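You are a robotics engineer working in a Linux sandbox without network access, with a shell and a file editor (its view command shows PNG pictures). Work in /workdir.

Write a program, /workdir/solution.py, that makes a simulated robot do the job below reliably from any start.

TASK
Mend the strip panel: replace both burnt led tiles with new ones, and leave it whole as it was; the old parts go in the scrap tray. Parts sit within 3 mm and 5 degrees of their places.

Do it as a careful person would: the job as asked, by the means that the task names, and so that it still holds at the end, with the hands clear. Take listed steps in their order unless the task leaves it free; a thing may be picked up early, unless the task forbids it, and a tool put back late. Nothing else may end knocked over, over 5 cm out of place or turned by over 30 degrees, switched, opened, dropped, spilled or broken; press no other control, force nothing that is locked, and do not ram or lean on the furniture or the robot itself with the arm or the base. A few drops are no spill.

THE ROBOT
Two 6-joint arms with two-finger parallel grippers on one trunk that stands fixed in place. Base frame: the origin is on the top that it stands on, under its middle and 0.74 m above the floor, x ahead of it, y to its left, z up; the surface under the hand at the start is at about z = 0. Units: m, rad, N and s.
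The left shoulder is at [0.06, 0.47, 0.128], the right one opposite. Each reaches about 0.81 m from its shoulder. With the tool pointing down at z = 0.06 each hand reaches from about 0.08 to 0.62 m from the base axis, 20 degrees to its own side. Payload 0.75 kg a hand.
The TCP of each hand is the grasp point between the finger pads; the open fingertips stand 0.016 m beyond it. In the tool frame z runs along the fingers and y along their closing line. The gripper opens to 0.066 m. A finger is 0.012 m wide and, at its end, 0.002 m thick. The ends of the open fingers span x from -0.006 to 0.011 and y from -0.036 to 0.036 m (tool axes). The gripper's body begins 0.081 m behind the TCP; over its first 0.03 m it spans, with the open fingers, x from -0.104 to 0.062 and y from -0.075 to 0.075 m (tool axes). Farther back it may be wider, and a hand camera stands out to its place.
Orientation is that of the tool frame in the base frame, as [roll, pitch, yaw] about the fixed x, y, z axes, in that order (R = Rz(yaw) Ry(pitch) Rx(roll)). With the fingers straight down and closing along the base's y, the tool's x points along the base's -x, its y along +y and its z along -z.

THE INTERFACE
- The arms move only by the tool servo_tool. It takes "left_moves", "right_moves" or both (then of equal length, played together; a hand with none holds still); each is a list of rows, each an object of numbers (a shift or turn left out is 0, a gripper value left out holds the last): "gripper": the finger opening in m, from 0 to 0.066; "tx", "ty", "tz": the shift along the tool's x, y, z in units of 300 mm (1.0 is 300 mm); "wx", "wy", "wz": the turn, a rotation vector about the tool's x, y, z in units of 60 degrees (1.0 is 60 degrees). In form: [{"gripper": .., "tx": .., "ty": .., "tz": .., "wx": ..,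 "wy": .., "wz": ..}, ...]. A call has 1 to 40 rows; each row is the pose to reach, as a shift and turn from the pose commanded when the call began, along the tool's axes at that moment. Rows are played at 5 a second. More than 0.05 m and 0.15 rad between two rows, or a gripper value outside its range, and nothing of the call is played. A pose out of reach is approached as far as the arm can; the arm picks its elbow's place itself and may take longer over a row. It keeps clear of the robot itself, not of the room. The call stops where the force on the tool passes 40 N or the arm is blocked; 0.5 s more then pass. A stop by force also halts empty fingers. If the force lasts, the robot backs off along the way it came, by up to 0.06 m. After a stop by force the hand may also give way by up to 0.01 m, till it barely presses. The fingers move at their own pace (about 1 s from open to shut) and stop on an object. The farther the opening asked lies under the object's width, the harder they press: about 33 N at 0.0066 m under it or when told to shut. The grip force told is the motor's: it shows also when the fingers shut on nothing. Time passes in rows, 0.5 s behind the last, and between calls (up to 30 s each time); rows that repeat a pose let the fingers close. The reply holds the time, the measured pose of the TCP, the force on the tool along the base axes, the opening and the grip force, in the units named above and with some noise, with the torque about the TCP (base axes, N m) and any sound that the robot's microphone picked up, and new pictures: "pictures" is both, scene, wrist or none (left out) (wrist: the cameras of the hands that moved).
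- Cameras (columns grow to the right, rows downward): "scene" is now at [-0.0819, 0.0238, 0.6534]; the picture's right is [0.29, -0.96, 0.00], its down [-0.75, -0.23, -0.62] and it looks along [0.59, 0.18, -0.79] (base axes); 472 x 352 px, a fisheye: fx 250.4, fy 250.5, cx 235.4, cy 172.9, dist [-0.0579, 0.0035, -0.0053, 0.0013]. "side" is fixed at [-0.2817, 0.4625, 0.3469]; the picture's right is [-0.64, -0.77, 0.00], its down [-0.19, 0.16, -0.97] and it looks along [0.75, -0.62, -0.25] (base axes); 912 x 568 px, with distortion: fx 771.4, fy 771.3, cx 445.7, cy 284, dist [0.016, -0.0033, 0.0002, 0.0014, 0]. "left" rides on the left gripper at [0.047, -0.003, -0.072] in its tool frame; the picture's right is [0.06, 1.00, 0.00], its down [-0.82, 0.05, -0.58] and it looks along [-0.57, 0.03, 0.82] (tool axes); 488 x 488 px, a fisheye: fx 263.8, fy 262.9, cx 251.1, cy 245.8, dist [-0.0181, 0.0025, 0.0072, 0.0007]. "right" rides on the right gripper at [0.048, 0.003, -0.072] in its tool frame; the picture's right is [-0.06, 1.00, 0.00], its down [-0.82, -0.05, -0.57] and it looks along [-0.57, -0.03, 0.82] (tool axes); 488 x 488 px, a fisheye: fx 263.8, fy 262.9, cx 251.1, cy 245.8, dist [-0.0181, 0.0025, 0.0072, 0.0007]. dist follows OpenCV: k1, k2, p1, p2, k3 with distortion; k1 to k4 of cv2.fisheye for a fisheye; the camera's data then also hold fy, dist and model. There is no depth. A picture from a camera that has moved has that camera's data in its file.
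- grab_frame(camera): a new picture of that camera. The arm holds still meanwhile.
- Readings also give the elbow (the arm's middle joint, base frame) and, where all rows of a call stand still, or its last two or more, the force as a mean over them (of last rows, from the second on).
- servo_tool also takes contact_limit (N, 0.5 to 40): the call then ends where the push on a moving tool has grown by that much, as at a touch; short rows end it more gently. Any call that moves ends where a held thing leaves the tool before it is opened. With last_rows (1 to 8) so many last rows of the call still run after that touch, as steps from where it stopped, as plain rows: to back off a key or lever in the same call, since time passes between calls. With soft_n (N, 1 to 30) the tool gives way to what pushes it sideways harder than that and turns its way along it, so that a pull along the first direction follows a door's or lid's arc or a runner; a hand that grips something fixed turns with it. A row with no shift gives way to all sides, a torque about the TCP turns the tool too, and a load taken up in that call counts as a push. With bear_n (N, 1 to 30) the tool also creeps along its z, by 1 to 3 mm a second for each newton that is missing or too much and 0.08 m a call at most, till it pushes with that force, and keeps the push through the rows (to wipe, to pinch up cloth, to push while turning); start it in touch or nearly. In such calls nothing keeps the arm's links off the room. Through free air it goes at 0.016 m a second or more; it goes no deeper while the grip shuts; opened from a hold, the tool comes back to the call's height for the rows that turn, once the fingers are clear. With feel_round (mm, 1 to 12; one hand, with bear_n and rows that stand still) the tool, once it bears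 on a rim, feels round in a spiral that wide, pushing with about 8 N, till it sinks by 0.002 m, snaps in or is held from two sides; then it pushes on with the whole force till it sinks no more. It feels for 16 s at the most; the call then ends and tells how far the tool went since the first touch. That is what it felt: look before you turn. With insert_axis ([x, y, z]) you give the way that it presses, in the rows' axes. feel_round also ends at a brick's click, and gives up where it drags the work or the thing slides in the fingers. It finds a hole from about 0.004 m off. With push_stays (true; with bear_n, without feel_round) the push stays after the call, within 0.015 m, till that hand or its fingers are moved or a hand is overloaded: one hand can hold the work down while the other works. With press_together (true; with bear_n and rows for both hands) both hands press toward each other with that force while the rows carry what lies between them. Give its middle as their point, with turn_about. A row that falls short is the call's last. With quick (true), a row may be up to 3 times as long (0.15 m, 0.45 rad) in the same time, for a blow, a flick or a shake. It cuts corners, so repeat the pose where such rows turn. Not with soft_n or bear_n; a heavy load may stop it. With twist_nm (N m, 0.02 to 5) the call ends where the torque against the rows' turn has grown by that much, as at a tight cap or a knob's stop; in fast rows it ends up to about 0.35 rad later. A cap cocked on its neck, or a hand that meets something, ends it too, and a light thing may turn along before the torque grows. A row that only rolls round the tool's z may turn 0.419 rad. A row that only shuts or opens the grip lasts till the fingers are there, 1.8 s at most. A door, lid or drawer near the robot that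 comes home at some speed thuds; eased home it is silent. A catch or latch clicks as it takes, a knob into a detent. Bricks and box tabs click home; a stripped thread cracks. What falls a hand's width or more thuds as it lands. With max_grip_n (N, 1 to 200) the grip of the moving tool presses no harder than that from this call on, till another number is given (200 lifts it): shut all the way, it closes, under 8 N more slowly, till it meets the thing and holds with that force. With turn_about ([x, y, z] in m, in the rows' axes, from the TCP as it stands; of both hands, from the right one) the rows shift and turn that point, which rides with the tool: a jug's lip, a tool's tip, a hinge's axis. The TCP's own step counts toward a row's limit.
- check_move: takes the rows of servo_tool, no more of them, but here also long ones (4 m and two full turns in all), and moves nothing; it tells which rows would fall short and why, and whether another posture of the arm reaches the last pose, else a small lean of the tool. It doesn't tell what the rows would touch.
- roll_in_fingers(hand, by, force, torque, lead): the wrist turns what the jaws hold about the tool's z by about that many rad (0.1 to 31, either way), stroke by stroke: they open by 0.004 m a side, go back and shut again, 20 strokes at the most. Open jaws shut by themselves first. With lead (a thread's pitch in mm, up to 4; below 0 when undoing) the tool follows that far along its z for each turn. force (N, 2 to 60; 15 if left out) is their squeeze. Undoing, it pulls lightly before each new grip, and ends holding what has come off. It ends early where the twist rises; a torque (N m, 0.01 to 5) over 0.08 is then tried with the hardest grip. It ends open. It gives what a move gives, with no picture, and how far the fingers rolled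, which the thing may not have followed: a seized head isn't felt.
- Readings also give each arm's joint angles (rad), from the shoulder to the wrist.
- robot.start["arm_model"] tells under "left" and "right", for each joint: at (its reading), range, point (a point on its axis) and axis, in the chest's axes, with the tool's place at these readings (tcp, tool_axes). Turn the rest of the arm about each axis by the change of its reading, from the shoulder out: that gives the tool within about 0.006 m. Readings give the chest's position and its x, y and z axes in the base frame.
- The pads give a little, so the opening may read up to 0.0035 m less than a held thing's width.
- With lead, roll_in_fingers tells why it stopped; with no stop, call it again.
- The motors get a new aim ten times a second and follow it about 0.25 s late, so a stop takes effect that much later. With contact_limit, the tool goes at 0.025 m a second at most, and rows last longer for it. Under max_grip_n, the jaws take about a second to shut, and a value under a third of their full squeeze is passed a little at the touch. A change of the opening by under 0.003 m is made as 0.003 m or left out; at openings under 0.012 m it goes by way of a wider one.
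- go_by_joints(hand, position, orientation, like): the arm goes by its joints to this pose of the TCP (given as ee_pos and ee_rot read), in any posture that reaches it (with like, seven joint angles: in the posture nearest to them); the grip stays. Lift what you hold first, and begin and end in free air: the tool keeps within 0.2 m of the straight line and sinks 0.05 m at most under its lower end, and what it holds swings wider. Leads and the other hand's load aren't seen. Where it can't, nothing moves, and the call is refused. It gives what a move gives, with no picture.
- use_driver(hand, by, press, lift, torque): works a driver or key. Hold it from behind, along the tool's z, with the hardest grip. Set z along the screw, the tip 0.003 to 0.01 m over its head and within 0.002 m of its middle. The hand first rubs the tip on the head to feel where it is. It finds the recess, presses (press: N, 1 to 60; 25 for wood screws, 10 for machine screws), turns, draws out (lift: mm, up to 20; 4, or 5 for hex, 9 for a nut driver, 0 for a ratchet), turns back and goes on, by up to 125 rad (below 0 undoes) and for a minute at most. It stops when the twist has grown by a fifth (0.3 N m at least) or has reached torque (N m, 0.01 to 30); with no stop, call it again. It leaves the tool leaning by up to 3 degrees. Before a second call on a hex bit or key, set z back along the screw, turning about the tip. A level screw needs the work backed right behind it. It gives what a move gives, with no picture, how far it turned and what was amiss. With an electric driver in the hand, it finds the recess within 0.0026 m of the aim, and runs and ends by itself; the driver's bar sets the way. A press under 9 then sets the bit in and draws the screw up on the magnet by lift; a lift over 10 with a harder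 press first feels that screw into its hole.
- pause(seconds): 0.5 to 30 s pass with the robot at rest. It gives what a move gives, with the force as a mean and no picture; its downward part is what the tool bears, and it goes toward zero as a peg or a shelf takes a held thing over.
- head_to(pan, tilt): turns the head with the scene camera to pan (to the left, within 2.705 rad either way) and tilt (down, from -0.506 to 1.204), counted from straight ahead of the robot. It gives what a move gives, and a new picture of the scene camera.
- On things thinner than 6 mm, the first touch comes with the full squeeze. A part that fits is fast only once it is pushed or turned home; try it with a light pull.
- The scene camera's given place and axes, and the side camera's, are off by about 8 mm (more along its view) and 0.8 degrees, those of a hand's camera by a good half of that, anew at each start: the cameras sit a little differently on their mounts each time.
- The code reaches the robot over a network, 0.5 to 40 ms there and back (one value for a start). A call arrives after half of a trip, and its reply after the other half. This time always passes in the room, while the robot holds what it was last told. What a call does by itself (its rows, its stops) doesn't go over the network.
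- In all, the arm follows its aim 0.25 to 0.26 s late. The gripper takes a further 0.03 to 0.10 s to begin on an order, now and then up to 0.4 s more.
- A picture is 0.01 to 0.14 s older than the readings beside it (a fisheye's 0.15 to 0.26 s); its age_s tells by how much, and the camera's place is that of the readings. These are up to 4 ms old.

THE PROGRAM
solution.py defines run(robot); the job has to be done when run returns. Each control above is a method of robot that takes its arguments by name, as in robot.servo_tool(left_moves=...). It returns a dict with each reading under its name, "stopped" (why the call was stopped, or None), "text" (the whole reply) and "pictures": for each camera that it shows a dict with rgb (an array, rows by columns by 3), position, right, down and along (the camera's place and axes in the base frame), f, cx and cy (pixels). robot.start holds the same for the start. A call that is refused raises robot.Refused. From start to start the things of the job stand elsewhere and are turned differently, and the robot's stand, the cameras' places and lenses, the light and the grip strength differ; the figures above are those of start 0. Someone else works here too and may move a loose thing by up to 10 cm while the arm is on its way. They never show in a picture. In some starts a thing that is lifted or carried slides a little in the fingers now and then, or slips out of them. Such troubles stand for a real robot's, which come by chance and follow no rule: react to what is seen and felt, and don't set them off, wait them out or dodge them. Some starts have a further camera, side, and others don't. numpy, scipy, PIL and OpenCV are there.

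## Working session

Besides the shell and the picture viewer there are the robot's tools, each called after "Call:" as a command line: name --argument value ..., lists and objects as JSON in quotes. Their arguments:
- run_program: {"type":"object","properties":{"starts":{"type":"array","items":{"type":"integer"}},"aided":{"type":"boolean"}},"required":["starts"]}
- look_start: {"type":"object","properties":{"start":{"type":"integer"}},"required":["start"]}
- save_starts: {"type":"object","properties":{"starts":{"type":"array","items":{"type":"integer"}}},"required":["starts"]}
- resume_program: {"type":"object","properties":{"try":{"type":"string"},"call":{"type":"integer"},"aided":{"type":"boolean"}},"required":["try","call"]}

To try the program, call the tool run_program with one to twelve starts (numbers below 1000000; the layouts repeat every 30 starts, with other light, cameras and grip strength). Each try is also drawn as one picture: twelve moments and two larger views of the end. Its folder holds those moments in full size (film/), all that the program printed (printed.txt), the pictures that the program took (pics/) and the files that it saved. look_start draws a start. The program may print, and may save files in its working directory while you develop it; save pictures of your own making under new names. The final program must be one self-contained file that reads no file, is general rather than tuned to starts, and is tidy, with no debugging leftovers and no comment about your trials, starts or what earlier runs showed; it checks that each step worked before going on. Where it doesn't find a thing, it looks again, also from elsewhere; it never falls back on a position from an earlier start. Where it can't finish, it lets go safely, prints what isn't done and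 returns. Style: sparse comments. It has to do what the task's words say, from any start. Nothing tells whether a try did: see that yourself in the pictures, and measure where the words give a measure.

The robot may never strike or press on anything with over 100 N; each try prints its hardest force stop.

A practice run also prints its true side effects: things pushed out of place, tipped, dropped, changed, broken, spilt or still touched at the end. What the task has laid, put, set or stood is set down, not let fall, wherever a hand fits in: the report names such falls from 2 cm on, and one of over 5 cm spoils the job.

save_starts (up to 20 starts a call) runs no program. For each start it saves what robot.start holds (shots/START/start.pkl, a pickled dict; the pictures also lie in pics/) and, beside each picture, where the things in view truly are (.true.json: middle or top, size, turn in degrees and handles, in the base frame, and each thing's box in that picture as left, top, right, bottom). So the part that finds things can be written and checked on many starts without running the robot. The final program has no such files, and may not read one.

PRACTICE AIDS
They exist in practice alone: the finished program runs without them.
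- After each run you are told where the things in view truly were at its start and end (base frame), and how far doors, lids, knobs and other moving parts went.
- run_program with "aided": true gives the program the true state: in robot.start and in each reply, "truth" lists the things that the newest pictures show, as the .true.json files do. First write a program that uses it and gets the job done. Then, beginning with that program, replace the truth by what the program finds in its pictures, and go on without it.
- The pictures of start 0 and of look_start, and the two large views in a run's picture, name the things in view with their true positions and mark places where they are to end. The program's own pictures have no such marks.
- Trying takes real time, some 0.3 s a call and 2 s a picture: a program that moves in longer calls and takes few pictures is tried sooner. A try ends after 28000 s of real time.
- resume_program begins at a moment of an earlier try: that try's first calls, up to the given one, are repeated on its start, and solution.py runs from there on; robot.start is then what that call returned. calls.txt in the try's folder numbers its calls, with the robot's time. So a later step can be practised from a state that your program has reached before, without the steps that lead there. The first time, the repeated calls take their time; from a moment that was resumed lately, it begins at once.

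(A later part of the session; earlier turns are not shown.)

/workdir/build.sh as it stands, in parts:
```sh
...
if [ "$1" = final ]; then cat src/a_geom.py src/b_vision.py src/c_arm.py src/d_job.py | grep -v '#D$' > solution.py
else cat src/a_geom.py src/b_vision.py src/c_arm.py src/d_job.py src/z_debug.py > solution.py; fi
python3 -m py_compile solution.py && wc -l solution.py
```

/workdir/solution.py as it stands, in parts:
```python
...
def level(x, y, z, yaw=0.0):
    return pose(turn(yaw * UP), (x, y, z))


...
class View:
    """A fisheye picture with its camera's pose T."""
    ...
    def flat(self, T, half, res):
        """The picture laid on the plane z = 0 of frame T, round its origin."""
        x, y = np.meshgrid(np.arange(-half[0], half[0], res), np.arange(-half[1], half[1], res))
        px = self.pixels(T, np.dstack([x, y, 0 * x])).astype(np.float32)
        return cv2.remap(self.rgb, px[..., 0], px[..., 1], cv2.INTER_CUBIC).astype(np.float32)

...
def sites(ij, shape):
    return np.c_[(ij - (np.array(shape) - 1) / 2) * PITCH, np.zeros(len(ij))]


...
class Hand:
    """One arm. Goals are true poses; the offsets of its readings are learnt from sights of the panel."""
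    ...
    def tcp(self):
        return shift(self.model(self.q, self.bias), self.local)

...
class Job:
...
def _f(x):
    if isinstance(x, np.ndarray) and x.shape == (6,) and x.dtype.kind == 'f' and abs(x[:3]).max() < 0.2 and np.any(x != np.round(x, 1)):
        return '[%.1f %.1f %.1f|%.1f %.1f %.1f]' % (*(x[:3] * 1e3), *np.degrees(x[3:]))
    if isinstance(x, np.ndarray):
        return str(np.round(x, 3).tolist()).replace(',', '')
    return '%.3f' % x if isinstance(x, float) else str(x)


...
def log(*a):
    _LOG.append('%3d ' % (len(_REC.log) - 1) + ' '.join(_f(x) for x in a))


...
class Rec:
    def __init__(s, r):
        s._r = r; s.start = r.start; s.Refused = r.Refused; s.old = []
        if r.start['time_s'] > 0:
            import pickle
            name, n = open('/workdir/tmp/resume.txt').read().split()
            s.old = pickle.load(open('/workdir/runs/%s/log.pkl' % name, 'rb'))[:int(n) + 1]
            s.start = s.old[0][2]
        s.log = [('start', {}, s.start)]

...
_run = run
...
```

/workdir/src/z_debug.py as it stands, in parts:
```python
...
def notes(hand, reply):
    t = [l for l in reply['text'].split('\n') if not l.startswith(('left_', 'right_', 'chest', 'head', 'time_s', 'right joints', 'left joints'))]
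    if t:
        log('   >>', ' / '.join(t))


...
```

```bash
cd /workdir && python3 - <<'E'
import re
s=open('src/z_debug.py').read()
s=s.replace("'right joints', 'left joints'))]","'right joints', 'left joints', 'stops so far'))]")
open('src/z_debug.py','w').write(s)
E
for s in 0 1 2 3; do grep -v "stops so far" runs/016_start$s/log.txt > tmp/l$s.txt; done
grep -n -E "STEP|SETBACK|ENTRY|>>|gauge" tmp/l3.txt | cut -c1-150 | sed -n 1,140p
```

```text
11: 20 STEP mask off 0
25: 38    >> heard: pop
33: 54 STEP scrap 0
47: 73    >> heard: pop
58: 97 STEP tile 0
96:147 gauge 64 [0.5 -0.1 0.2|-0.3 0.2 0.2] 88888888
118:167 ENTRY True [-0.0 -0.0 5.6|0.6 0.0 0.0] [-1.5 -1.0 10.3]
119:171 gauge 64 [0.0 0.0 -0.0|-0.0 -0.0 -0.0] 88888888
138:188 ENTRY True [0.1 -0.3 5.7|0.3 -0.4 0.1] [0.5 1.0 7.0]
139:189 SETBACK fit the plug is crosswise to its socket
160:221 gauge 64 [0.6 0.0 -0.1|0.5 0.1 -0.1] 88888888
178:237 ENTRY True [-0.7 -0.2 4.0|-0.3 0.3 -0.1] [1.2 -0.5 5.4]
186:245    >> heard: snap
189:250 STEP mask on 0
203:270 gauge 159 [0.0 1.8 0.1|0.3 0.3 -0.1] 666667777777777666667688
229:294 ENTRY False [-0.1 0.1 3.6|-0.4 -0.0 0.1] [-0.1 1.0 1.6]
232:297    >> heard: snap
235:304 STEP mask off 1
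248:322    >> heard: pop
256:340 STEP scrap 4
269:361    >> heard: pop
279:383 STEP tile 4
300:408 gauge 57 [0.3 0.2 -0.1|-0.4 0.5 -0.2] 68777778
319:425 ENTRY True [-0.1 0.0 2.2|-0.6 0.4 0.1] [-0.9 0.9 1.4]
325:431    >> heard: snap
328:436 STEP mask on 1
342:456 gauge 159 [0.2 -0.4 1.1|-0.3 0.0 0.5] 867777777777777666666666
356:470 ENTRY False [-0.2 0.9 16.6|0.6 0.1 0.1] [-0.4 -0.4 7.1]
357:474 gauge 155 [-0.0 -0.0 0.0|0.2 -0.0 -0.1] 677677777777766666666666
380:496 ENTRY False [0.9 -0.9 15.3|-0.5 0.0 0.3] [1.1 1.1 8.2]
381:500 gauge 154 [-0.0 -0.3 0.0|2.0 -0.1 -0.2] 667777777777666666666666
397:516 ENTRY False [0.3 0.7 16.9|0.1 0.0 0.3] [1.6 -3.2 6.6]
398:520 gauge 153 [0.0 -0.0 0.0|0.1 0.0 -0.0] 567667777777776666666666
413:535 ENTRY False [0.2 0.7 16.1|0.4 0.2 -0.1] [-0.3 -1.8 7.0]
414:539 gauge 151 [-0.0 -0.1 0.0|0.5 0.0 -0.0] 666657777777766666666666
428:553 ENTRY False [0.6 0.2 16.5|0.5 -0.1 -0.0] [1.0 -4.3 7.3]
429:554 SETBACK fit the part does not go in
450:587 gauge 158 [0.1 -1.7 -0.6|-0.2 0.6 -0.5] 868677777777776666666666
464:600 ENTRY False [0.1 -0.3 14.9|0.1 -0.2 0.2] [0.5 0.4 6.9]
465:604 gauge 151 [0.0 -0.2 0.1|1.8 -0.0 0.1] 666767776777666666666666
481:619 ENTRY False [1.0 -1.3 15.3|0.1 0.2 0.3] [-0.3 1.9 11.9]
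482:623 gauge 153 [-0.0 -0.1 0.0|1.2 0.0 0.0] 666767777777766666666666
498:638 ENTRY False [0.6 -0.2 15.4|0.3 0.2 0.0] [1.5 -1.5 11.5]
499:642 gauge 147 [0.0 -0.2 -0.1|1.1 0.2 -0.0] 366767677776666666666666
518:660 ENTRY False [0.5 0.1 15.2|0.4 0.1 -0.1] [-0.5 -0.3 10.3]
519:664 gauge 151 [0.0 -0.1 0.0|0.9 0.1 0.1] 666667677777766666666666
533:677 ENTRY False [0.8 -0.2 15.6|0.5 -0.3 -0.1] [-1.0 1.0 7.2]
534:678 SETBACK fit the part does not go in
555:713 gauge 156 [-1.0 -2.5 -1.5|-0.0 0.2 1.2] 676767777777777666666666
567:724 ENTRY False [-0.0 -0.2 13.3|0.2 -0.0 -0.0] [0.6 -4.0 7.2]
568:728 gauge 149 [-0.1 -0.3 0.0|3.5 -0.5 -0.5] 565667777777776666665656
585:744 ENTRY False [0.7 -0.6 13.4|-0.1 0.4 0.2] [0.6 -1.2 6.8]
586:748 gauge 144 [-0.0 -0.4 0.0|3.9 -0.0 -0.5] 366665677777776666665565
600:762 ENTRY False [0.5 0.9 16.6|0.0 -0.2 0.1] [-0.1 -1.6 7.2]
601:766 gauge 144 [-0.0 -0.1 -0.1|0.1 0.1 -0.1] 267655567777776666666666
618:782 ENTRY False [0.2 -0.6 15.6|-0.4 0.3 0.3] [-0.5 1.0 8.2]
619:786 gauge 133 [0.1 -0.2 0.1|2.3 -0.0 -0.1] 033655577776777666665556
643:809 ENTRY False [0.8 -1.6 15.8|-0.2 -0.2 0.2] [-0.4 0.9 9.5]
644:810 SETBACK fit the part does not go in
665:844 gauge 155 [-0.3 -1.1 0.0|-0.3 0.5 1.1] 766687776777776666666666
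686:863 ENTRY False [0.2 -0.5 3.2|-0.6 0.3 -0.1] [0.6 -1.2 0.7]
692:869    >> heard: snap
```

```bash
cd /workdir && ls runs/016_start3 runs/016_start3/film | head -40; cat runs/016_start3/printed.txt | head -20; tail -5 runs/016_start3/calls.txt | cut -c1-200
```

```text
runs/016_start3:
calls.txt
film
film.png
log.pkl
log.txt
pics
printed.txt
solution.py

runs/016_start3/film:
00_0s.png
01_33s.png
02_77s.png
03_109s.png
04_153s.png
05_237s.png
06_317s.png
07_478s.png
08_562s.png
09_657s.png
10_811s.png
11_875s.png
DONE ['189 fit the plug is crosswise to its socket', '554 fit the part does not go in', '678 fit the part does not go in', '810 fit the part does not go in'] real 2461 s
872 868.1 s servo_tool
873 869.1 s pause
874 869.1 s grab_frame
875 873.5 s servo_tool
876 874.6 s head_to
```

```bash
cd /workdir && sed -n 328,400p tmp/l3.txt | cut -c1-150; ls runs/016_start3/pics | wc -l; ls runs/016_start3/pics | sed -n 100,130p; cat dev/mont.py
```

```text
436 STEP mask on 1
436 plan 2.003 0.146 left right
439 spy mask 0.736 [1.0 -2.0 -0.9|0.4 0.2 -1.4]
439 plan 1.952 0.098 left right
442 spy mask 0.758 [0.0 0.0 0.0|0.0 0.0 0.1]
443   dn [1.1 -0.6 22.8|-0.1 -0.1 0.2] [-0.2 -0.2 1.1]
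444   dn [0.7 -0.1 18.8|0.1 -0.1 0.2] [0.3 -0.6 2.3]
445   dn [-0.8 -0.7 13.3|0.2 0.4 -0.1] [0.1 0.4 1.3]
446   dn [-0.9 -1.0 8.7|0.0 0.4 -0.0] [-0.2 -0.7 1.6]
447   dn [-0.2 -0.4 5.6|0.2 0.3 -0.0] [-0.1 0.0 1.7]
448   dn [-0.3 -0.4 3.6|0.2 0.3 -0.2] [-0.6 -1.7 2.1]
449   dn [-0.3 -0.6 2.9|0.2 0.3 -0.2] [0.6 -0.5 1.5]
450   dn [-0.6 0.1 1.0|0.2 0.2 -0.1] [1.2 -0.4 1.7]
452 seize 0.044
456 gauge 159 [0.2 -0.4 1.1|-0.3 0.0 0.5] 867777777777777666666666
456 sight left [0.2 2.2 1.4|-0.0 -0.4 0.1] [0 6 4 25 64 56]
460   dn [2.0 -3.7 38.6|-0.7 -0.5 0.2] [0.75 -1.28 1.72]
461   dn [1.2 -2.8 34.1|-0.2 -0.3 -0.0] [0.4 -0.3 1.1]
462   dn [-0.1 -0.9 28.5|0.4 0.0 -0.1] [0.8 -0.7 1.5]
463   dn [-0.4 -0.1 25.0|0.5 0.2 0.1] [1.2 -1.7 1.1]
464   dn [-0.2 -0.3 23.7|0.6 0.0 0.1] [0.1 -1.7 2.0]
465   dn [-0.0 -0.4 22.8|0.4 0.0 0.1] [0.7 -1.2 1.6]
466   dn [-0.0 -0.3 22.0|0.4 0.0 0.1] [0.5 -1.0 2.8]
466   dn [-0.0 -0.3 22.0|0.4 0.0 0.1] [0.5 -1.0 2.8]
467   dn [0.1 -0.8 19.6|0.6 0.0 0.1] [0.0 -0.8 2.2]
468   dn [-0.2 0.2 16.7|0.6 0.1 0.1] [0.4 -2.4 4.0]
469   dn [-0.2 0.2 16.7|0.6 0.1 0.1] [-0.2 -1.4 6.1]
470   dn [-0.2 0.2 16.6|0.6 0.1 0.1] [-0.4 -0.4 7.1]
470 ENTRY False [-0.2 0.9 16.6|0.6 0.1 0.1] [-0.4 -0.4 7.1]
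474 gauge 155 [-0.0 -0.0 0.0|0.2 -0.0 -0.1] 677677777777766666666666
474 sight left [-0.1 -0.3 0.2|0.0 0.2 -0.1] [30 30 6 15 64 32]
478   dn [0.7 -5.6 38.9|-0.8 -0.4 -0.0] [-0.03 -0.6 1.39]
479   dn [0.2 -3.2 33.6|-0.1 -0.0 -0.1] [0.4 -1.2 1.2]
480   dn [0.8 -1.2 28.6|0.5 -0.1 -0.2] [-0.1 -0.8 2.7]
481   dn [0.1 0.8 20.7|0.6 -0.0 -0.1] [0.9 -3.4 1.0]
482   dn [-0.1 1.1 20.6|0.7 -0.0 -0.1] [1.1 -1.2 0.8]
483   dn [-0.3 1.9 20.7|0.9 0.1 -0.2] [-1.6 0.7 1.1]
484   dn [-0.3 1.5 20.8|0.7 0.1 -0.0] [-2.0 2.5 -1.1]
485   dn [0.0 -1.2 20.7|-0.0 0.1 0.1] [1.1 -1.9 0.8]
486   dn [-0.3 -1.0 20.0|-0.0 0.1 0.1] [2.1 -4.3 0.6]
487   dn [-1.2 0.4 19.2|0.4 0.3 0.1] [-0.5 1.1 -0.9]
488   dn [-1.2 0.5 19.2|0.4 0.3 0.1] [-1.4 1.5 -0.5]
489   dn [0.3 0.1 19.2|0.2 0.1 0.1] [0.9 -1.4 1.0]
489   dn [0.3 0.1 19.2|0.2 0.1 0.1] [0.9 -1.4 1.0]
490   dn [0.7 -0.5 19.4|0.1 -0.0 0.1] [2.4 -3.3 0.4]
491   dn [0.8 -1.0 19.5|-0.1 -0.1 0.1] [0.6 -1.9 1.4]
492   dn [0.8 -0.0 19.1|0.2 -0.1 0.0] [0.8 -2.8 0.2]
493   dn [1.0 0.3 18.2|0.2 -0.1 0.0] [1.0 -1.9 1.9]
494   dn [0.6 0.8 16.3|0.3 -0.1 0.1] [1.4 -2.8 5.1]
494   dn [0.6 1.5 16.3|0.3 -0.1 0.1] [1.4 -2.8 5.1]
495   dn [0.8 1.4 16.2|0.2 0.1 0.2] [0.3 0.8 6.4]
496   dn [0.9 -0.9 15.3|-0.5 0.0 0.3] [1.1 1.1 8.2]
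496 ENTRY False [0.9 -0.9 15.3|-0.5 0.0 0.3] [1.1 1.1 8.2]
500 gauge 154 [-0.0 -0.3 0.0|2.0 -0.1 -0.2] 667777777777666666666666
500 sight left [0.0 0.3 -0.4|0.1 -0.2 0.2] [1 5 4 16 64 56]
504   dn [1.6 -5.8 37.3|-0.5 -0.5 -0.3] [-0.22 -0.92 1.49]
505   dn [-0.7 -2.1 29.6|0.1 -0.0 -0.2] [1.9 -2.9 1.4]
506   dn [-1.0 -1.0 25.9|0.2 0.1 -0.3] [1.3 -1.4 0.2]
507   dn [-0.9 -0.2 25.4|0.4 0.1 -0.3] [0.2 -0.1 1.4]
508   dn [0.8 -0.5 25.2|0.4 -0.4 -0.3] [1.6 -1.1 1.4]
509   dn [0.1 -0.4 23.2|0.3 -0.2 0.0] [0.9 -1.8 1.2]
510   dn [0.6 -0.2 22.2|0.2 -0.2 0.2] [0.1 -0.8 0.6]
511   dn [1.0 0.4 21.6|0.4 -0.3 0.3] [0.1 0.0 1.5]
512   dn [0.3 -0.3 20.8|0.3 0.1 0.2] [-0.7 -0.2 1.2]
512   dn [0.3 -0.3 20.8|0.3 0.1 0.2] [-0.7 -0.2 1.2]
513   dn [0.0 0.2 18.7|0.2 0.1 0.3] [0.8 -1.2 0.4]
514   dn [-0.1 0.1 17.6|0.3 0.1 0.1] [-0.2 0.0 1.2]
515   dn [0.3 -0.4 17.2|0.1 0.0 0.2] [-0.1 -0.5 2.1]
516   dn [0.3 -0.4 16.9|0.1 0.0 0.3] [1.6 -3.2 6.6]
516 ENTRY False [0.3 0.7 16.9|0.1 0.0 0.3] [1.6 -3.2 6.6]
520 gauge 153 [0.0 -0.0 0.0|0.1 0.0 -0.0] 567667777777776666666666
520 sight left [0.1 -0.2 0.0|-0.0 0.0 0.0] [2 2 3 23 64 56]
524   dn [0.3 -3.7 38.2|-0.8 -0.0 -0.1] [0.1 -0.63 1.33]
188
450_left.png
454_left.json
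454_left.png
479_left.json
479_left.png
482_left.json
482_left.png
486_left.json
486_left.png
500_left.json
500_left.png
504_left.json
504_left.png
519_left.json
519_left.png
523_left.json
523_left.png
545_left.json
545_left.png
550_left.json
550_left.png
566_left.json
566_left.png
570_left.json
570_left.png
586_left.json
586_left.png
590_left.json
590_left.png
618_left.json
618_left.png
import sys,cv2,numpy as np,glob
# usage: mont.py out cols scale crop(x0,y0,x1,y1|-) files...
out,cols,sc,crop=sys.argv[1],int(sys.argv[2]),float(sys.argv[3]),sys.argv[4]
ims=[]
for f in sys.argv[5:]:
    a=cv2.imread(f)
    if crop!='-':
        x0,y0,x1,y1=map(int,crop.split(',')); a=a[y0:y1,x0:x1]
    a=cv2.resize(a,None,fx=sc,fy=sc,interpolation=cv2.INTER_CUBIC if sc>1 else cv2.INTER_AREA)
    cv2.putText(a,f.split('/')[-1][:-4],(3,14),0,0.45,(0,255,255),1)
    ims.append(a)
h=max(i.shape[0] for i in ims); w=max(i.shape[1] for i in ims)
ims=[cv2.copyMakeBorder(i,0,h-i.shape[0],0,w-i.shape[1],0) for i in ims]
while len(ims)%cols: ims.append(np.zeros_like(ims[0]))
cv2.imwrite(out,np.vstack([np.hstack(ims[i:i+cols]) for i in range(0,len(ims),cols)]))
```

```bash
cd /workdir && cd runs/016_start3/pics && python3 ../../../dev/mont.py /workdir/tmp/a.png 2 1.6 - 479_left.png 482_left.png 500_left.png 504_left.png; ls | tail -12
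```

```text
881_left.json
881_left.png
884_left.json
884_left.png
898_left.json
898_left.png
902_left.json
902_left.png
929_left.json
929_left.png
931_scene.json
931_scene.png
```

View /workdir/tmp/a.png

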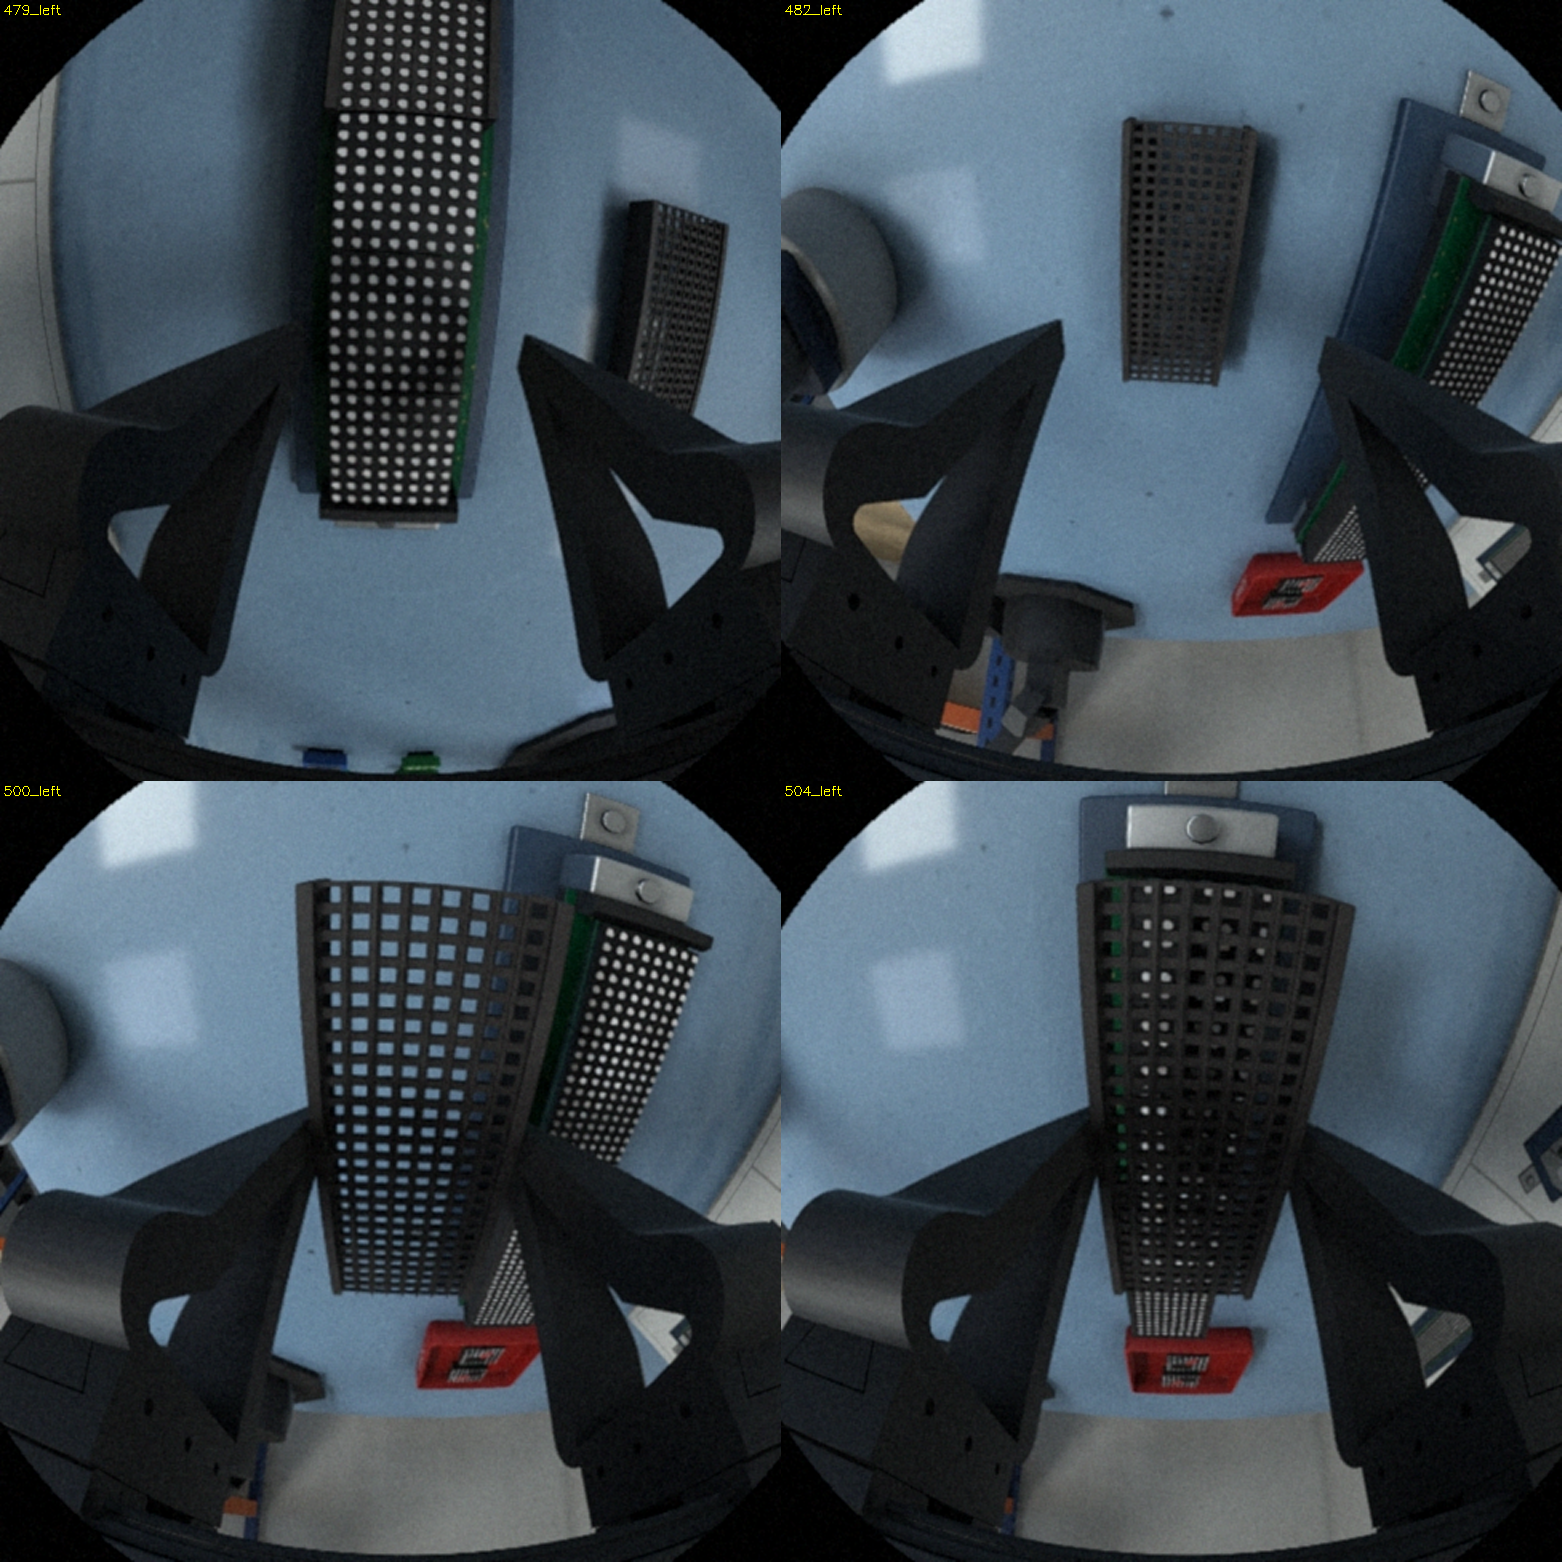

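```bash
cd /workdir && cat > dev/replay.py <<'E'
"""replay(run, hook): runs a try's own solution.py (or another) against its recorded replies."""
import pickle, types, sys, os
class Out(BaseException): pass
def load(path):
    m = types.ModuleType('sol'); exec(compile(open(path).read(), path, 'exec'), m.__dict__); return m
class Tape:
    class Refused(Exception): pass
    def __init__(s, log, upto=None):
        s.old = log[:upto]; s.start = log[0][2]; s.log = [log[0]]
    def __getattr__(s, n):
        def g(**k):
            if len(s.log) >= len(s.old): raise Out()
            e = s.old[len(s.log)]; s.log.append(e)
            assert e[0] == n, (len(s.log) - 1, n, e[0])
            return e[2]
        return g
def replay(run, hook=None, upto=None, path=None):
    m = load(path or '/workdir/runs/%s/solution.py' % run)
    tape = Tape(pickle.load(open('/workdir/runs/%s/log.pkl' % run, 'rb')), upto)
    m._REC = tape
    if hook: hook(m, tape)
    try: m._run(tape)
    except Out: pass
    return m, tape
E
cat > tmp/r1.py <<'E'
import sys; sys.path.insert(0,'/workdir/dev')
from replay import *
import numpy as np, cv2
ims=[]; store=[]
def hook(m,tape):
    g=m.Job.gauge
    def gauge(self,hand,view):
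        prior=hand.held.copy()
        g(self,hand,view)
        n=len(tape.log)-1
        if hand.size is m.MASK:
            store.append((n,view.rgb,view.T.copy(),view.f,view.c,view.k,hand.tcp()@hand.held,hand.tcp()@prior))
        if hand.size is m.MASK and n in (270,456,587,713,844):
            T=hand.tcp()@hand.held@m.level(0,0,m.HOLES_Z)
            im=view.flat(T,(0.03,0.07),0.0002); im=np.clip(im*1.5,0,255).astype(np.uint8)[...,::-1].copy()
            for i in range(8):
                for j in range(24):
                    p=m.sites(np.array([[i,j]]),(8,24))[0]
                    cv2.circle(im,(int((p[0]+0.03)/0.0002),int((p[1]+0.07)/0.0002)),2,(0,0,255),-1)
            cv2.putText(im,str(n),(3,14),0,0.5,(0,255,255),1)
            ims.append(im)
    m.Job.gauge=gauge
replay('016_start3',hook)
cv2.imwrite('/workdir/tmp/a.png',np.hstack(ims))
import pickle; pickle.dump(store,open('/workdir/tmp/mg3.pkl','wb'))
E
time python3 tmp/r1.py
```

```text
real	0m16.375s
user	0m15.700s
sys	0m0.458s
```

View /workdir/tmp/a.png

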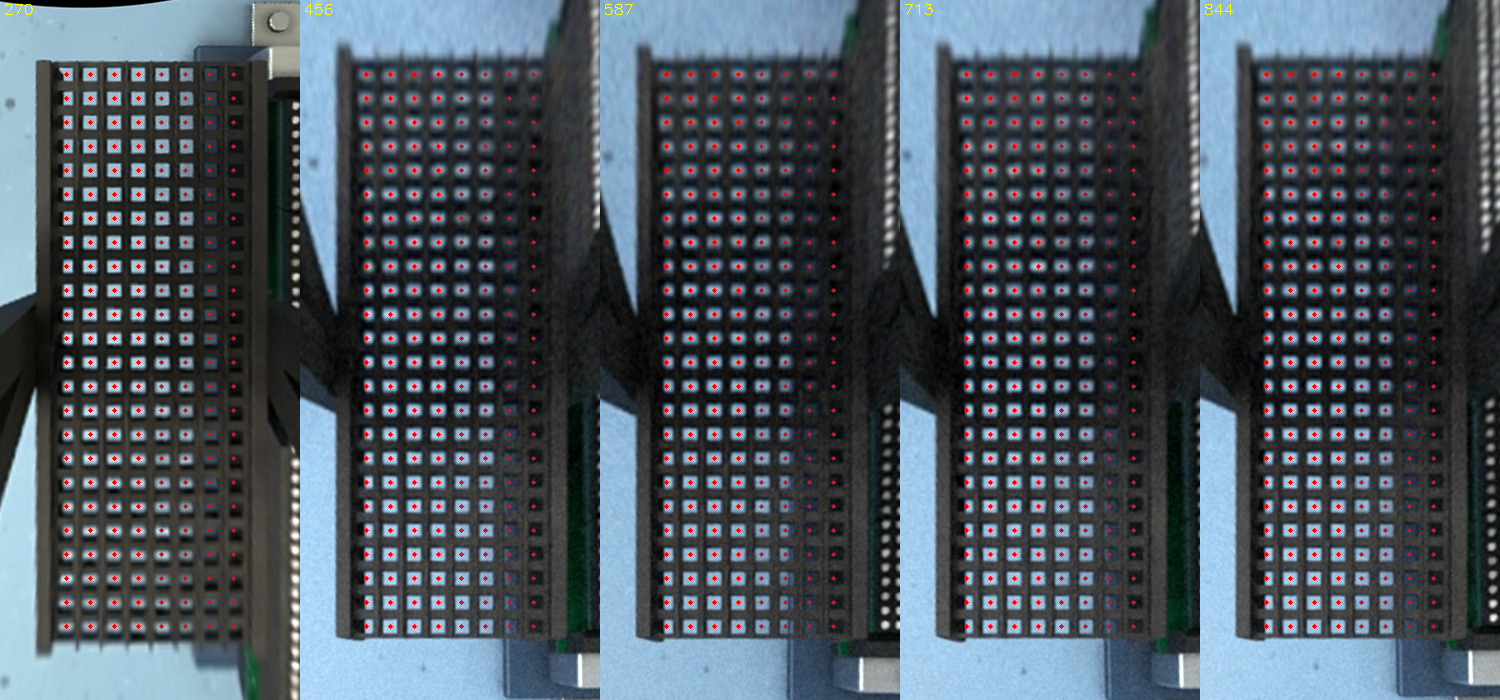

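```bash
cd /workdir && cat > tmp/r2.py <<'E'
import sys; sys.path.insert(0,'/workdir/dev')
from replay import *
import numpy as np, cv2
ims=[]; store=[]
def hook(m,tape):
    g=m.Hand.look
    J=[]
    s0=m.Job.survey
    def survey(self):
        J.append(self); return s0(self)
    m.Job.survey=survey
    def look(hand):
        view=g(hand)
        n=len(tape.log)-1
        if hand.size is m.MASK:
            job=J[0]
            store.append((n,view.rgb,view.T.copy(),view.f,view.c,view.k,hand.tcp()@hand.held,job.panel.copy(),hand.side))
        return view
    m.Hand.look=look
    l=m.Hand.learn
    def learn(hand,cam):
        l(hand,cam); print(len(tape.log)-1,hand.side,len(hand.fixes),np.round(np.degrees(hand.bias[:6]),1),np.round(hand.bias[6:9]*1e3,1),m._f(hand.local))
    m.Hand.learn=learn
m,t=replay(sys.argv[1],hook)
import pickle; pickle.dump(store,open('/workdir/tmp/ml_%s.pkl'%sys.argv[1],'wb'))
print([s[0] for s in store])
E
python3 tmp/r2.py 016_start3; cat > tmp/r3.py <<'E'
import sys; sys.path.insert(0,'/workdir/dev')
from replay import *
import numpy as np, cv2, pickle
m=load('/workdir/solution.py')
store=pickle.load(open('/workdir/tmp/ml_016_start3.pkl','rb'))
ims=[]
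for n,rgb,T,f,c,k,M,panel,side in store:
    if n in map(int,sys.argv[1:]):
        v=m.View.__new__(m.View); v.rgb,v.T,v.f,v.c,v.k=rgb,T,f,c,k
        res=0.0003
        im=v.flat(panel,(0.04,0.15),res); im=np.clip(im*1.5,0,255).astype(np.uint8)[...,::-1].copy()
        for i in range(8):
            for j in range(48):
                p=m.sites(np.array([[i,j]]),(8,48))[0]
                cv2.circle(im,(int(round((p[0]+0.04)/res)),int(round((p[1]+0.15)/res))),1,(0,0,255),-1)
        cv2.putText(im,str(n),(3,14),0,0.5,(0,255,255),1); ims.append(im)
cv2.imwrite('/workdir/tmp/a.png',np.hstack(ims))
E
python3 tmp/r3.py 456 460 474 478 844 848
```

```text
8 left 1 [ 0.  -0.  -0.1  1.5 -0.7 -1.7] [22.   4.1 -1.7] [-2.7 -0.6 0.4|-0.5 -0.0 -2.6]
11 left 2 [ 0.1 -0.1 -0.2  2.1 -0.6 -4.1] [21.9  4.9 -2.5] [0.2 0.2 0.0|0.1 0.1 0.0]
17 right 1 [-0.5  0.1  0.  -4.2  0.   0.9] [ 5.8  9.  -1.1] [0.0 -0.0 -0.1|-0.0 -0.0 -0.0]
20 right 2 [ 0.2  0.1  0.  -4.3  0.2  1.6] [10.1  6.  -1.2] [0.2 -0.3 -0.0|-0.1 0.1 0.0]
23 right 2 [ 0.   0.2  0.2 -4.3 -0.1  1.5] [8.6 6.7 0.2] [0.1 -0.3 -0.0|-0.0 0.0 -0.0]
26 right 3 [-0.1  0.2  0.1 -4.3 -0.   1.4] [8.4 6.8 0.1] [0.2 -0.2 -0.2|-0.0 0.1 -0.0]
57 right 4 [ 0.5  0.3 -0.  -4.3  0.1  2. ] [11.7  3.7 -0.3] [0.1 0.0 0.1|-0.0 0.0 0.1]
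60 right 5 [ 0.8  0.3 -0.1 -4.3  0.2  2.2] [13.2  2.4 -0.7] [0.4 -0.1 0.1|-0.1 -0.0 -0.0]
250 right 5 [ 0.9  0.2 -0.1 -4.2  0.2  2.3] [14.   2.2 -1.1] [0.1 0.0 -0.2|0.0 -0.0 -0.0]
302 right 6 [ 1.   0.2 -0.1 -4.3  0.2  2.4] [14.5  1.9 -1. ] [-0.0 -0.3 -0.0|-0.1 -0.0 0.0]
307 left 3 [ 0.  -0.1 -0.1  2.1 -0.7 -4.2] [21.3  4.5 -2.4] [0.1 0.2 -0.2|0.0 0.0 -0.0]
310 left 4 [-0.2 -0.1 -0.   2.1 -0.8 -4.5] [19.2  3.5 -1.3] [0.3 0.3 0.1|0.0 -0.0 0.0]
344 right 7 [ 0.9  0.4 -0.3 -4.2  0.2  2.3] [13.4  1.5 -0.5] [-0.2 -0.2 -0.3|-0.1 0.1 0.1]
347 right 8 [ 0.8  0.6 -0.4 -4.2  0.2  2.2] [12.6  1.3 -0.2] [0.0 -0.2 -0.1|0.1 0.0 0.0]
436 left 5 [-0.2  0.1 -0.6  2.  -0.2 -4.4] [18.9  3.7 -2.6] [0.1 -2.2 0.9|0.1 -0.0 0.0]
874 left 5 [-0.   0.  -0.5  1.9 -0.2 -4.2] [20.7  4.4 -2.9] [0.1 0.5 0.2|0.0 -0.0 -0.0]
[270, 274, 456, 460, 474, 478, 500, 504, 520, 524, 539, 543, 587, 591, 604, 608, 623, 627, 642, 646, 664, 668, 713, 717, 728, 732, 748, 752, 766, 770, 786, 790, 844, 848]
```

View /workdir/tmp/a.png

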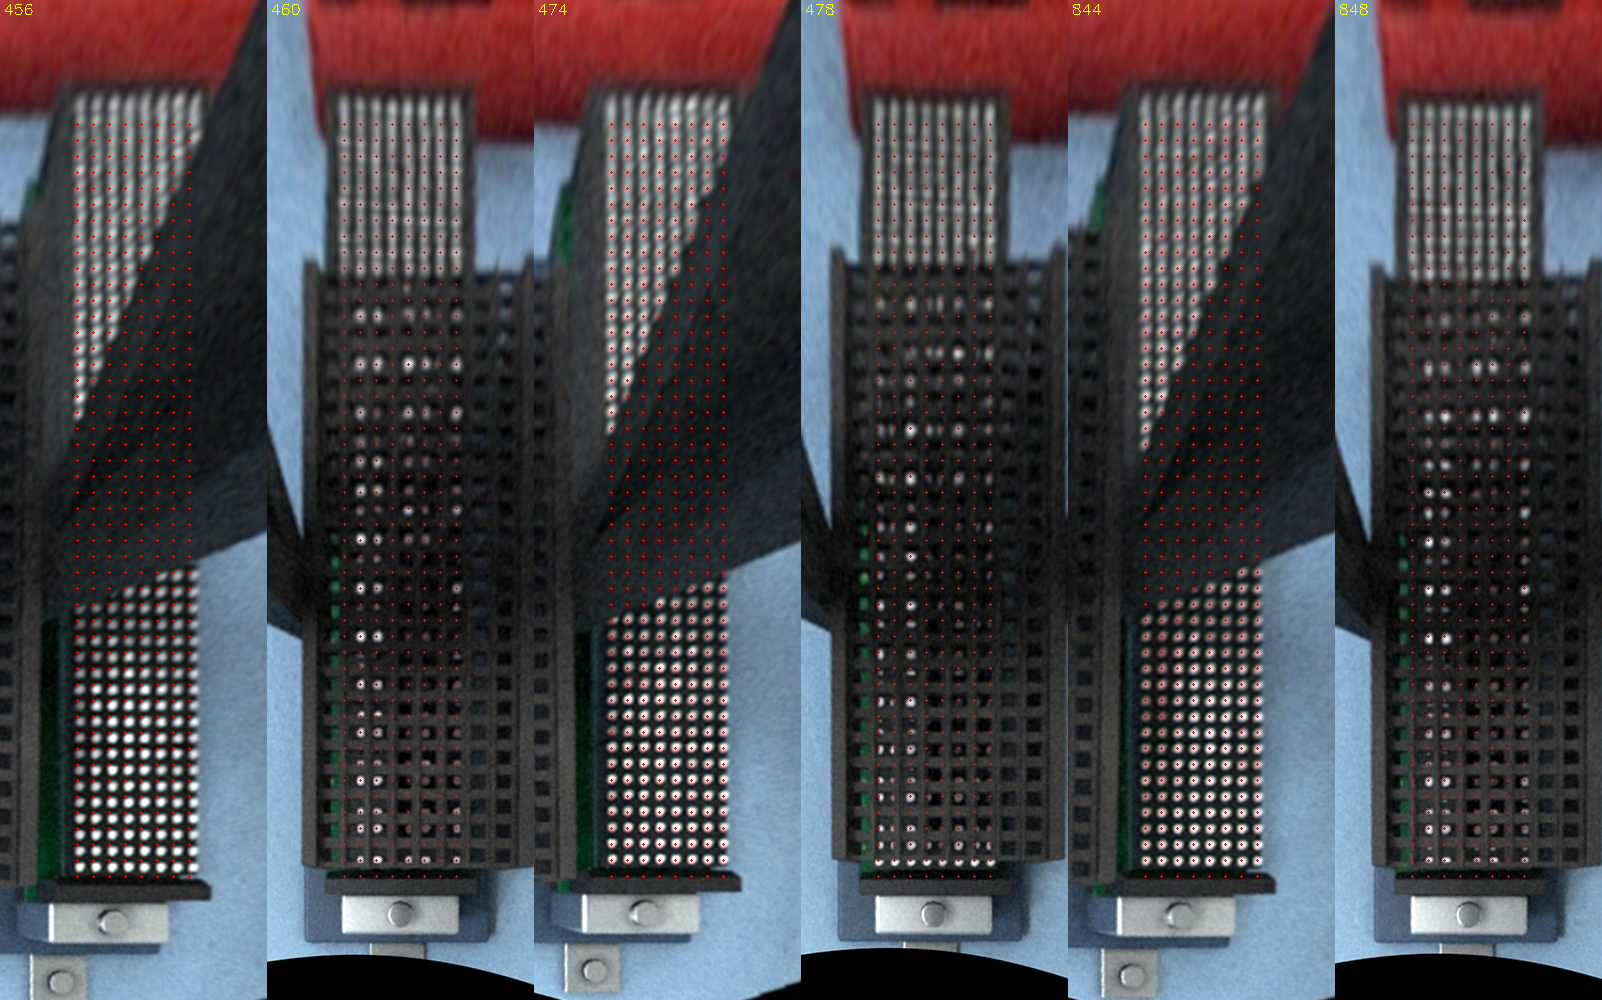

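```bash
cd /workdir && grep -E "sight" tmp/l3.txt | sed -n 1,30p | cut -c1-100; sed -n 316,328p tmp/l3.txt | cut -c1-120; for s in 0 1 2; do echo; grep -E "sight" tmp/l$s.txt | cut -c1-100 | awk '{print}' | sed -n 1,60p | grep -E "\[(-?[0-9.]+) (-?[1-9][0-9.]*)" ; done
```

```text
  8 sight left [-9.6 5.0 -3.1|2.0 -0.5 4.3] [30 63 64 64 53 64]
 11 sight left [-0.4 -0.5 0.3|-0.2 -0.2 -0.2] [19 59 64 64 53 64]
 17 sight right [-28.0 7.7 6.7|2.8 3.3 1.0] [51 64 64 64 53 64]
 20 sight right [-0.1 0.9 0.3|0.2 -0.1 -0.0] [51 64 64 64 53 61]
 23 sight right [0.1 0.1 -0.1|-0.1 0.0 0.1] [51 64 64 64 53 63]
 26 sight right [-0.2 0.1 0.3|0.0 -0.1 0.0] [51 64 64 64 53 58]
 57 sight right [-0.3 -0.2 -0.4|-0.0 0.1 -0.1] [53 64 64 64 53 30]
 60 sight right [-0.6 0.2 0.1|0.1 0.0 0.1] [53 64 64 64 45 14]
147 sight right [0.4 -0.4 0.1|-0.2 0.1 0.0] [0 0 56 64 53 25]
151 sight right [-0.2 -0.1 0.1|0.0 0.0 -0.1] [0 16 64 64 44 13]
171 sight right [0.0 -0.2 0.2|0.0 0.0 -0.0] [0 8 64 64 48 23]
175 sight right [-0.1 0.1 -0.2|-0.0 0.0 0.1] [0 0 64 64 49 10]
221 sight right [0.3 -0.1 0.1|-0.1 -0.1 -0.1] [0 0 48 64 53 22]
225 sight right [-0.3 0.2 -0.1|0.1 0.0 0.1] [0 8 64 64 47 14]
250 sight right [-0.0 0.2 -0.0|0.0 0.0 -0.0] [64 64 64 64 51 19]
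270 sight right [0.3 0.2 -0.1|0.1 -0.2 -0.1] [64 61 2 17 38 64]
274 sight right [0.1 -0.5 0.4|-0.1 0.2 0.1] [0 0 0 0 18 59]
302 sight right [-0.1 0.7 -0.1|0.2 -0.1 -0.1] [64 64 64 64 53 63]
307 sight left [-0.0 -0.0 0.3|0.0 0.0 0.0] [39 64 64 64 53 64]
310 sight left [-0.3 -0.3 -0.3|0.0 0.1 -0.0] [21 56 64 64 53 64]
344 sight right [0.2 -0.0 0.5|0.0 -0.2 -0.1] [0 0 35 64 55 64]
347 sight right [-0.2 0.0 0.2|-0.1 0.1 0.1] [0 0 17 64 56 64]
408 sight left [0.1 1.9 0.2|-0.5 0.1 -0.0] [0 49 64 56 0 16]
412 sight left [-0.3 0.0 -0.2|-0.0 -0.1 -0.0] [0 21 64 56 0 32]
436 sight left [0.2 0.2 -0.3|-0.0 -0.1 0.1] [0 0 64 64 64 64]
456 sight left [0.2 2.2 1.4|-0.0 -0.4 0.1] [0 6 4 25 64 56]
474 sight left [-0.1 -0.3 0.2|0.0 0.2 -0.1] [30 30 6 15 64 32]
500 sight left [0.0 0.3 -0.4|0.1 -0.2 0.2] [1 5 4 16 64 56]
520 sight left [0.1 -0.2 0.0|-0.0 0.0 0.0] [2 2 3 23 64 56]
539 sight left [-0.0 -0.4 0.3|-0.1 0.0 -0.2] [0 3 6 18 64 56]
423   dn [1.6 -0.6 6.1|-0.8 -0.4 0.0] [0.6 -0.2 1.8]
424   dn [1.4 -0.4 5.2|-0.8 -0.4 0.1] [-0.4 -1.1 3.4]
425   dn [-0.1 0.0 2.2|-0.6 0.4 0.1] [-0.9 0.9 1.4]
425 ENTRY True [-0.1 0.0 2.2|-0.6 0.4 0.1] [-0.9 0.9 1.4]
426   press 6 56.502 [2.6 -2.7 10.2]
427   press 10 56.512 [1.0 -3.5 10.3]
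428   press 14 56.407 [2.4 -4.8 17.2]
429   press 18 56.307 [2.9 -4.1 21.8]
430   press 22 56.306 [2.2 -3.6 22.2]
431    >> heard: snap
431   press 26 55.216 [4.4 -8.2 24.5]
436 sight left [0.2 0.2 -0.3|-0.0 -0.1 0.1] [0 0 64 64 64 64]
436 STEP mask on 1

  8 sight left [-11.7 -9.5 3.0|-0.7 1.6 -0.5] [28 63 64 64 53 64]
 11 sight left [-0.2 -0.2 -0.3|0.0 0.1 0.0] [40 64 64 64 53 64]
 17 sight right [-21.1 2.0 6.1|3.8 4.5 -1.5] [51 64 64 64 53 64]
 20 sight right [0.5 0.6 0.1|0.2 -0.2 -0.1] [51 64 64 64 53 43]
 23 sight right [-0.0 -0.0 -0.1|-0.0 0.1 -0.1] [51 64 64 64 53 60]
 26 sight right [0.2 -0.2 0.0|-0.0 0.0 0.0] [51 64 64 64 53 45]
 56 sight right [-0.5 0.1 0.4|0.1 0.0 -0.0] [51 64 64 64 48 18]
 59 sight right [0.1 -0.0 -0.3|-0.0 -0.0 0.0] [54 64 64 64 39 17]
122 sight right [-0.4 -0.0 -0.3|-0.0 0.1 0.1] [0 8 64 64 34 6]
185 sight right [0.3 0.1 0.1|-0.0 -0.1 -0.1] [0 16 64 64 33 18]
245 sight right [0.0 0.0 0.0|-0.0 -0.1 0.0] [0 8 64 64 33 17]
263 sight right [-0.1 0.3 0.5|0.0 0.0 -0.0] [0 8 64 64 47 21]
267 sight right [-0.1 -0.1 -0.3|0.0 0.1 0.1] [0 8 64 64 37 23]
322 sight right [-0.0 0.0 -0.3|0.1 -0.0 -0.1] [0 16 64 64 40 13]
344 sight right [0.1 0.6 -0.2|0.1 -0.0 0.0] [64 64 64 64 42 19]
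365 sight right [0.4 0.6 -0.6|-0.0 -0.3 0.0] [28 62 2 9 31 56]
369 sight right [-0.3 -1.5 1.5|-0.1 0.3 0.1] [0 0 0 0 18 52]
395 sight right [0.4 1.0 -0.6|0.2 -0.1 -0.1] [64 64 64 64 53 52]
400 sight left [0.1 -0.1 -0.0|-0.0 -0.1 -0.1] [63 64 64 64 53 64]
403 sight left [-0.2 -0.1 -0.2|0.0 -0.0 -0.0] [42 64 64 64 53 64]
543 sight right [-0.3 -1.2 -1.9|1.8 -0.3 -0.1] [0 0 0 56 0 0]
600 sight left [0.5 0.2 0.6|-0.0 0.3 0.1] [10 9 0 0 0 64]
604 sight left [-0.2 -0.2 -0.0|0.0 0.3 -0.1] [6 2 5 0 0 64]
632 sight left [-0.1 -0.0 -0.2|0.2 -0.5 0.1] [0 6 4 52 64 64]
652 sight left [0.1 -1.0 -0.1|-0.1 -0.5 0.1] [1 3 0 2 64 64]
666 sight left [0.1 0.0 0.1|-0.0 0.0 -0.1] [1 3 0 9 64 64]
678 sight left [-0.9 0.5 0.9|-0.1 -0.8 0.6] [3 2 0 6 64 64]
682 sight left [-0.5 1.1 0.6|0.1 0.3 0.2] [27 6 0 0 0 0]
708 sight left [0.5 -0.2 -0.0|-0.2 0.4 -0.3] [36 64 4 64 64 64]

  8 sight left [-8.1 -1.9 3.2|-1.4 3.3 2.1] [39 64 64 64 53 64]
 11 sight left [0.1 0.1 -0.1|-0.0 -0.0 0.2] [34 64 64 64 53 64]
 17 sight right [-3.0 -9.7 0.3|-0.5 3.6 -4.0] [51 64 64 64 53 63]
 20 sight right [0.6 0.3 0.6|-0.1 0.2 -0.3] [51 64 64 64 53 61]
 23 sight right [-0.0 -0.0 0.1|0.0 -0.1 -0.0] [51 64 64 64 53 64]
 26 sight right [-0.2 -0.1 -0.2|-0.1 0.0 0.0] [51 64 64 64 53 63]
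 56 sight right [0.6 0.0 0.1|0.0 -0.0 -0.1] [52 64 64 64 53 56]
 59 sight right [-0.1 -0.0 -0.0|-0.1 -0.0 0.0] [53 64 64 64 51 18]
150 sight right [-0.3 0.3 -0.1|0.1 0.0 0.0] [0 24 64 64 49 8]
167 sight right [0.0 -0.3 0.3|-0.1 -0.0 -0.0] [0 8 64 64 53 25]
171 sight right [0.2 -0.1 -0.1|0.0 -0.0 -0.0] [0 8 64 64 50 29]
189 sight right [-0.2 0.0 0.1|0.0 0.1 0.0] [0 16 64 64 54 28]
193 sight right [0.1 -0.1 0.3|-0.1 -0.0 -0.0] [0 8 64 64 48 21]
242 sight right [0.0 -0.1 -0.0|0.1 0.0 -0.0] [0 8 64 64 53 16]
264 sight right [0.0 0.4 -0.1|0.1 -0.1 0.1] [64 64 64 64 51 24]
284 sight right [0.2 -0.1 -0.4|0.0 -0.2 0.0] [64 64 5 6 29 60]
311 sight right [-0.3 0.9 -0.6|0.1 -0.1 0.0] [64 64 64 64 53 61]
316 sight left [-0.0 -0.3 0.1|-0.1 0.1 -0.1] [58 64 64 64 53 64]
319 sight left [-0.1 0.1 0.1|0.1 -0.0 -0.0] [32 64 64 64 53 64]
463 sight left [-0.0 0.1 0.6|0.1 -0.3 0.1] [48 36 9 3 43 0]
467 sight left [0.2 1.0 0.4|0.0 0.3 -0.1] [54 32 0 0 0 0]
492 sight left [0.0 -1.1 -0.4|-0.2 -0.0 -0.1] [34 64 64 64 64 64]

  8 sight left [-0.9 7.8 1.2|-0.2 1.6 -1.0] [36 64 64 64 53 64]
 11 sight left [-0.4 -0.1 -0.1|-0.1 -0.2 -0.0] [44 64 64 64 53 64]
 17 sight right [12.4 1.5 -2.0|-2.2 -1.4 -3.0] [51 64 64 64 53 38]
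 20 sight right [-0.1 0.6 0.1|0.0 -0.0 -0.0] [51 64 64 64 53 44]
 23 sight right [0.1 0.2 0.0|0.1 0.0 0.0] [51 64 64 64 53 51]
 26 sight right [-0.2 0.0 0.0|-0.0 -0.1 -0.0] [51 64 64 64 53 20]
 57 sight right [0.3 -0.2 -0.1|-0.0 0.0 0.0] [51 64 64 64 44 16]
 60 sight right [-0.2 0.2 -0.2|-0.0 0.0 0.1] [52 64 64 64 22 7]
122 sight right [-0.2 0.1 -0.4|-0.1 -0.0 0.0] [0 24 64 64 49 17]
145 sight right [0.2 0.2 -0.0|0.2 0.0 -0.1] [64 64 64 64 50 18]
165 sight right [-0.2 0.1 0.4|0.1 -0.2 -0.1] [64 64 9 9 31 50]
169 sight right [0.1 -1.2 1.0|-0.4 0.2 0.0] [0 0 0 0 19 40]
194 sight right [0.2 1.3 -1.0|0.2 0.0 0.1] [64 64 64 64 53 33]
199 sight left [0.3 -0.3 0.3|-0.0 0.1 -0.0] [59 64 64 64 53 64]
202 sight left [-0.1 -0.2 -0.1|0.1 0.1 -0.0] [41 64 64 64 53 64]
302 sight left [0.2 0.3 0.2|-0.0 -0.1 0.1] [55 64 56 0 0 64]
306 sight left [0.0 -0.2 -0.0|0.0 -0.1 -0.1] [37 64 64 16 0 64]
330 sight left [-0.3 0.0 -0.0|0.0 0.1 -0.1] [54 64 64 0 0 64]
334 sight left [0.1 -0.1 -0.2|0.0 -0.1 0.1] [39 64 64 8 0 64]
380 sight left [0.2 0.3 -0.1|0.0 0.1 -0.0] [61 64 42 0 0 64]
384 sight left [-0.2 -0.1 0.3|-0.1 -0.1 0.0] [42 64 64 16 0 64]
409 sight left [0.3 -0.1 -0.1|-0.1 0.0 0.0] [37 64 64 64 64 64]
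428 sight left [0.2 -0.6 -0.1|0.0 -0.4 0.0] [19 22 5 7 64 64]
432 sight left [-0.2 1.2 0.9|0.2 0.5 0.1] [54 24 0 0 0 0]
457 sight left [-0.1 -0.6 -0.4|-0.1 -0.0 -0.2] [43 64 64 64 64 64]
```

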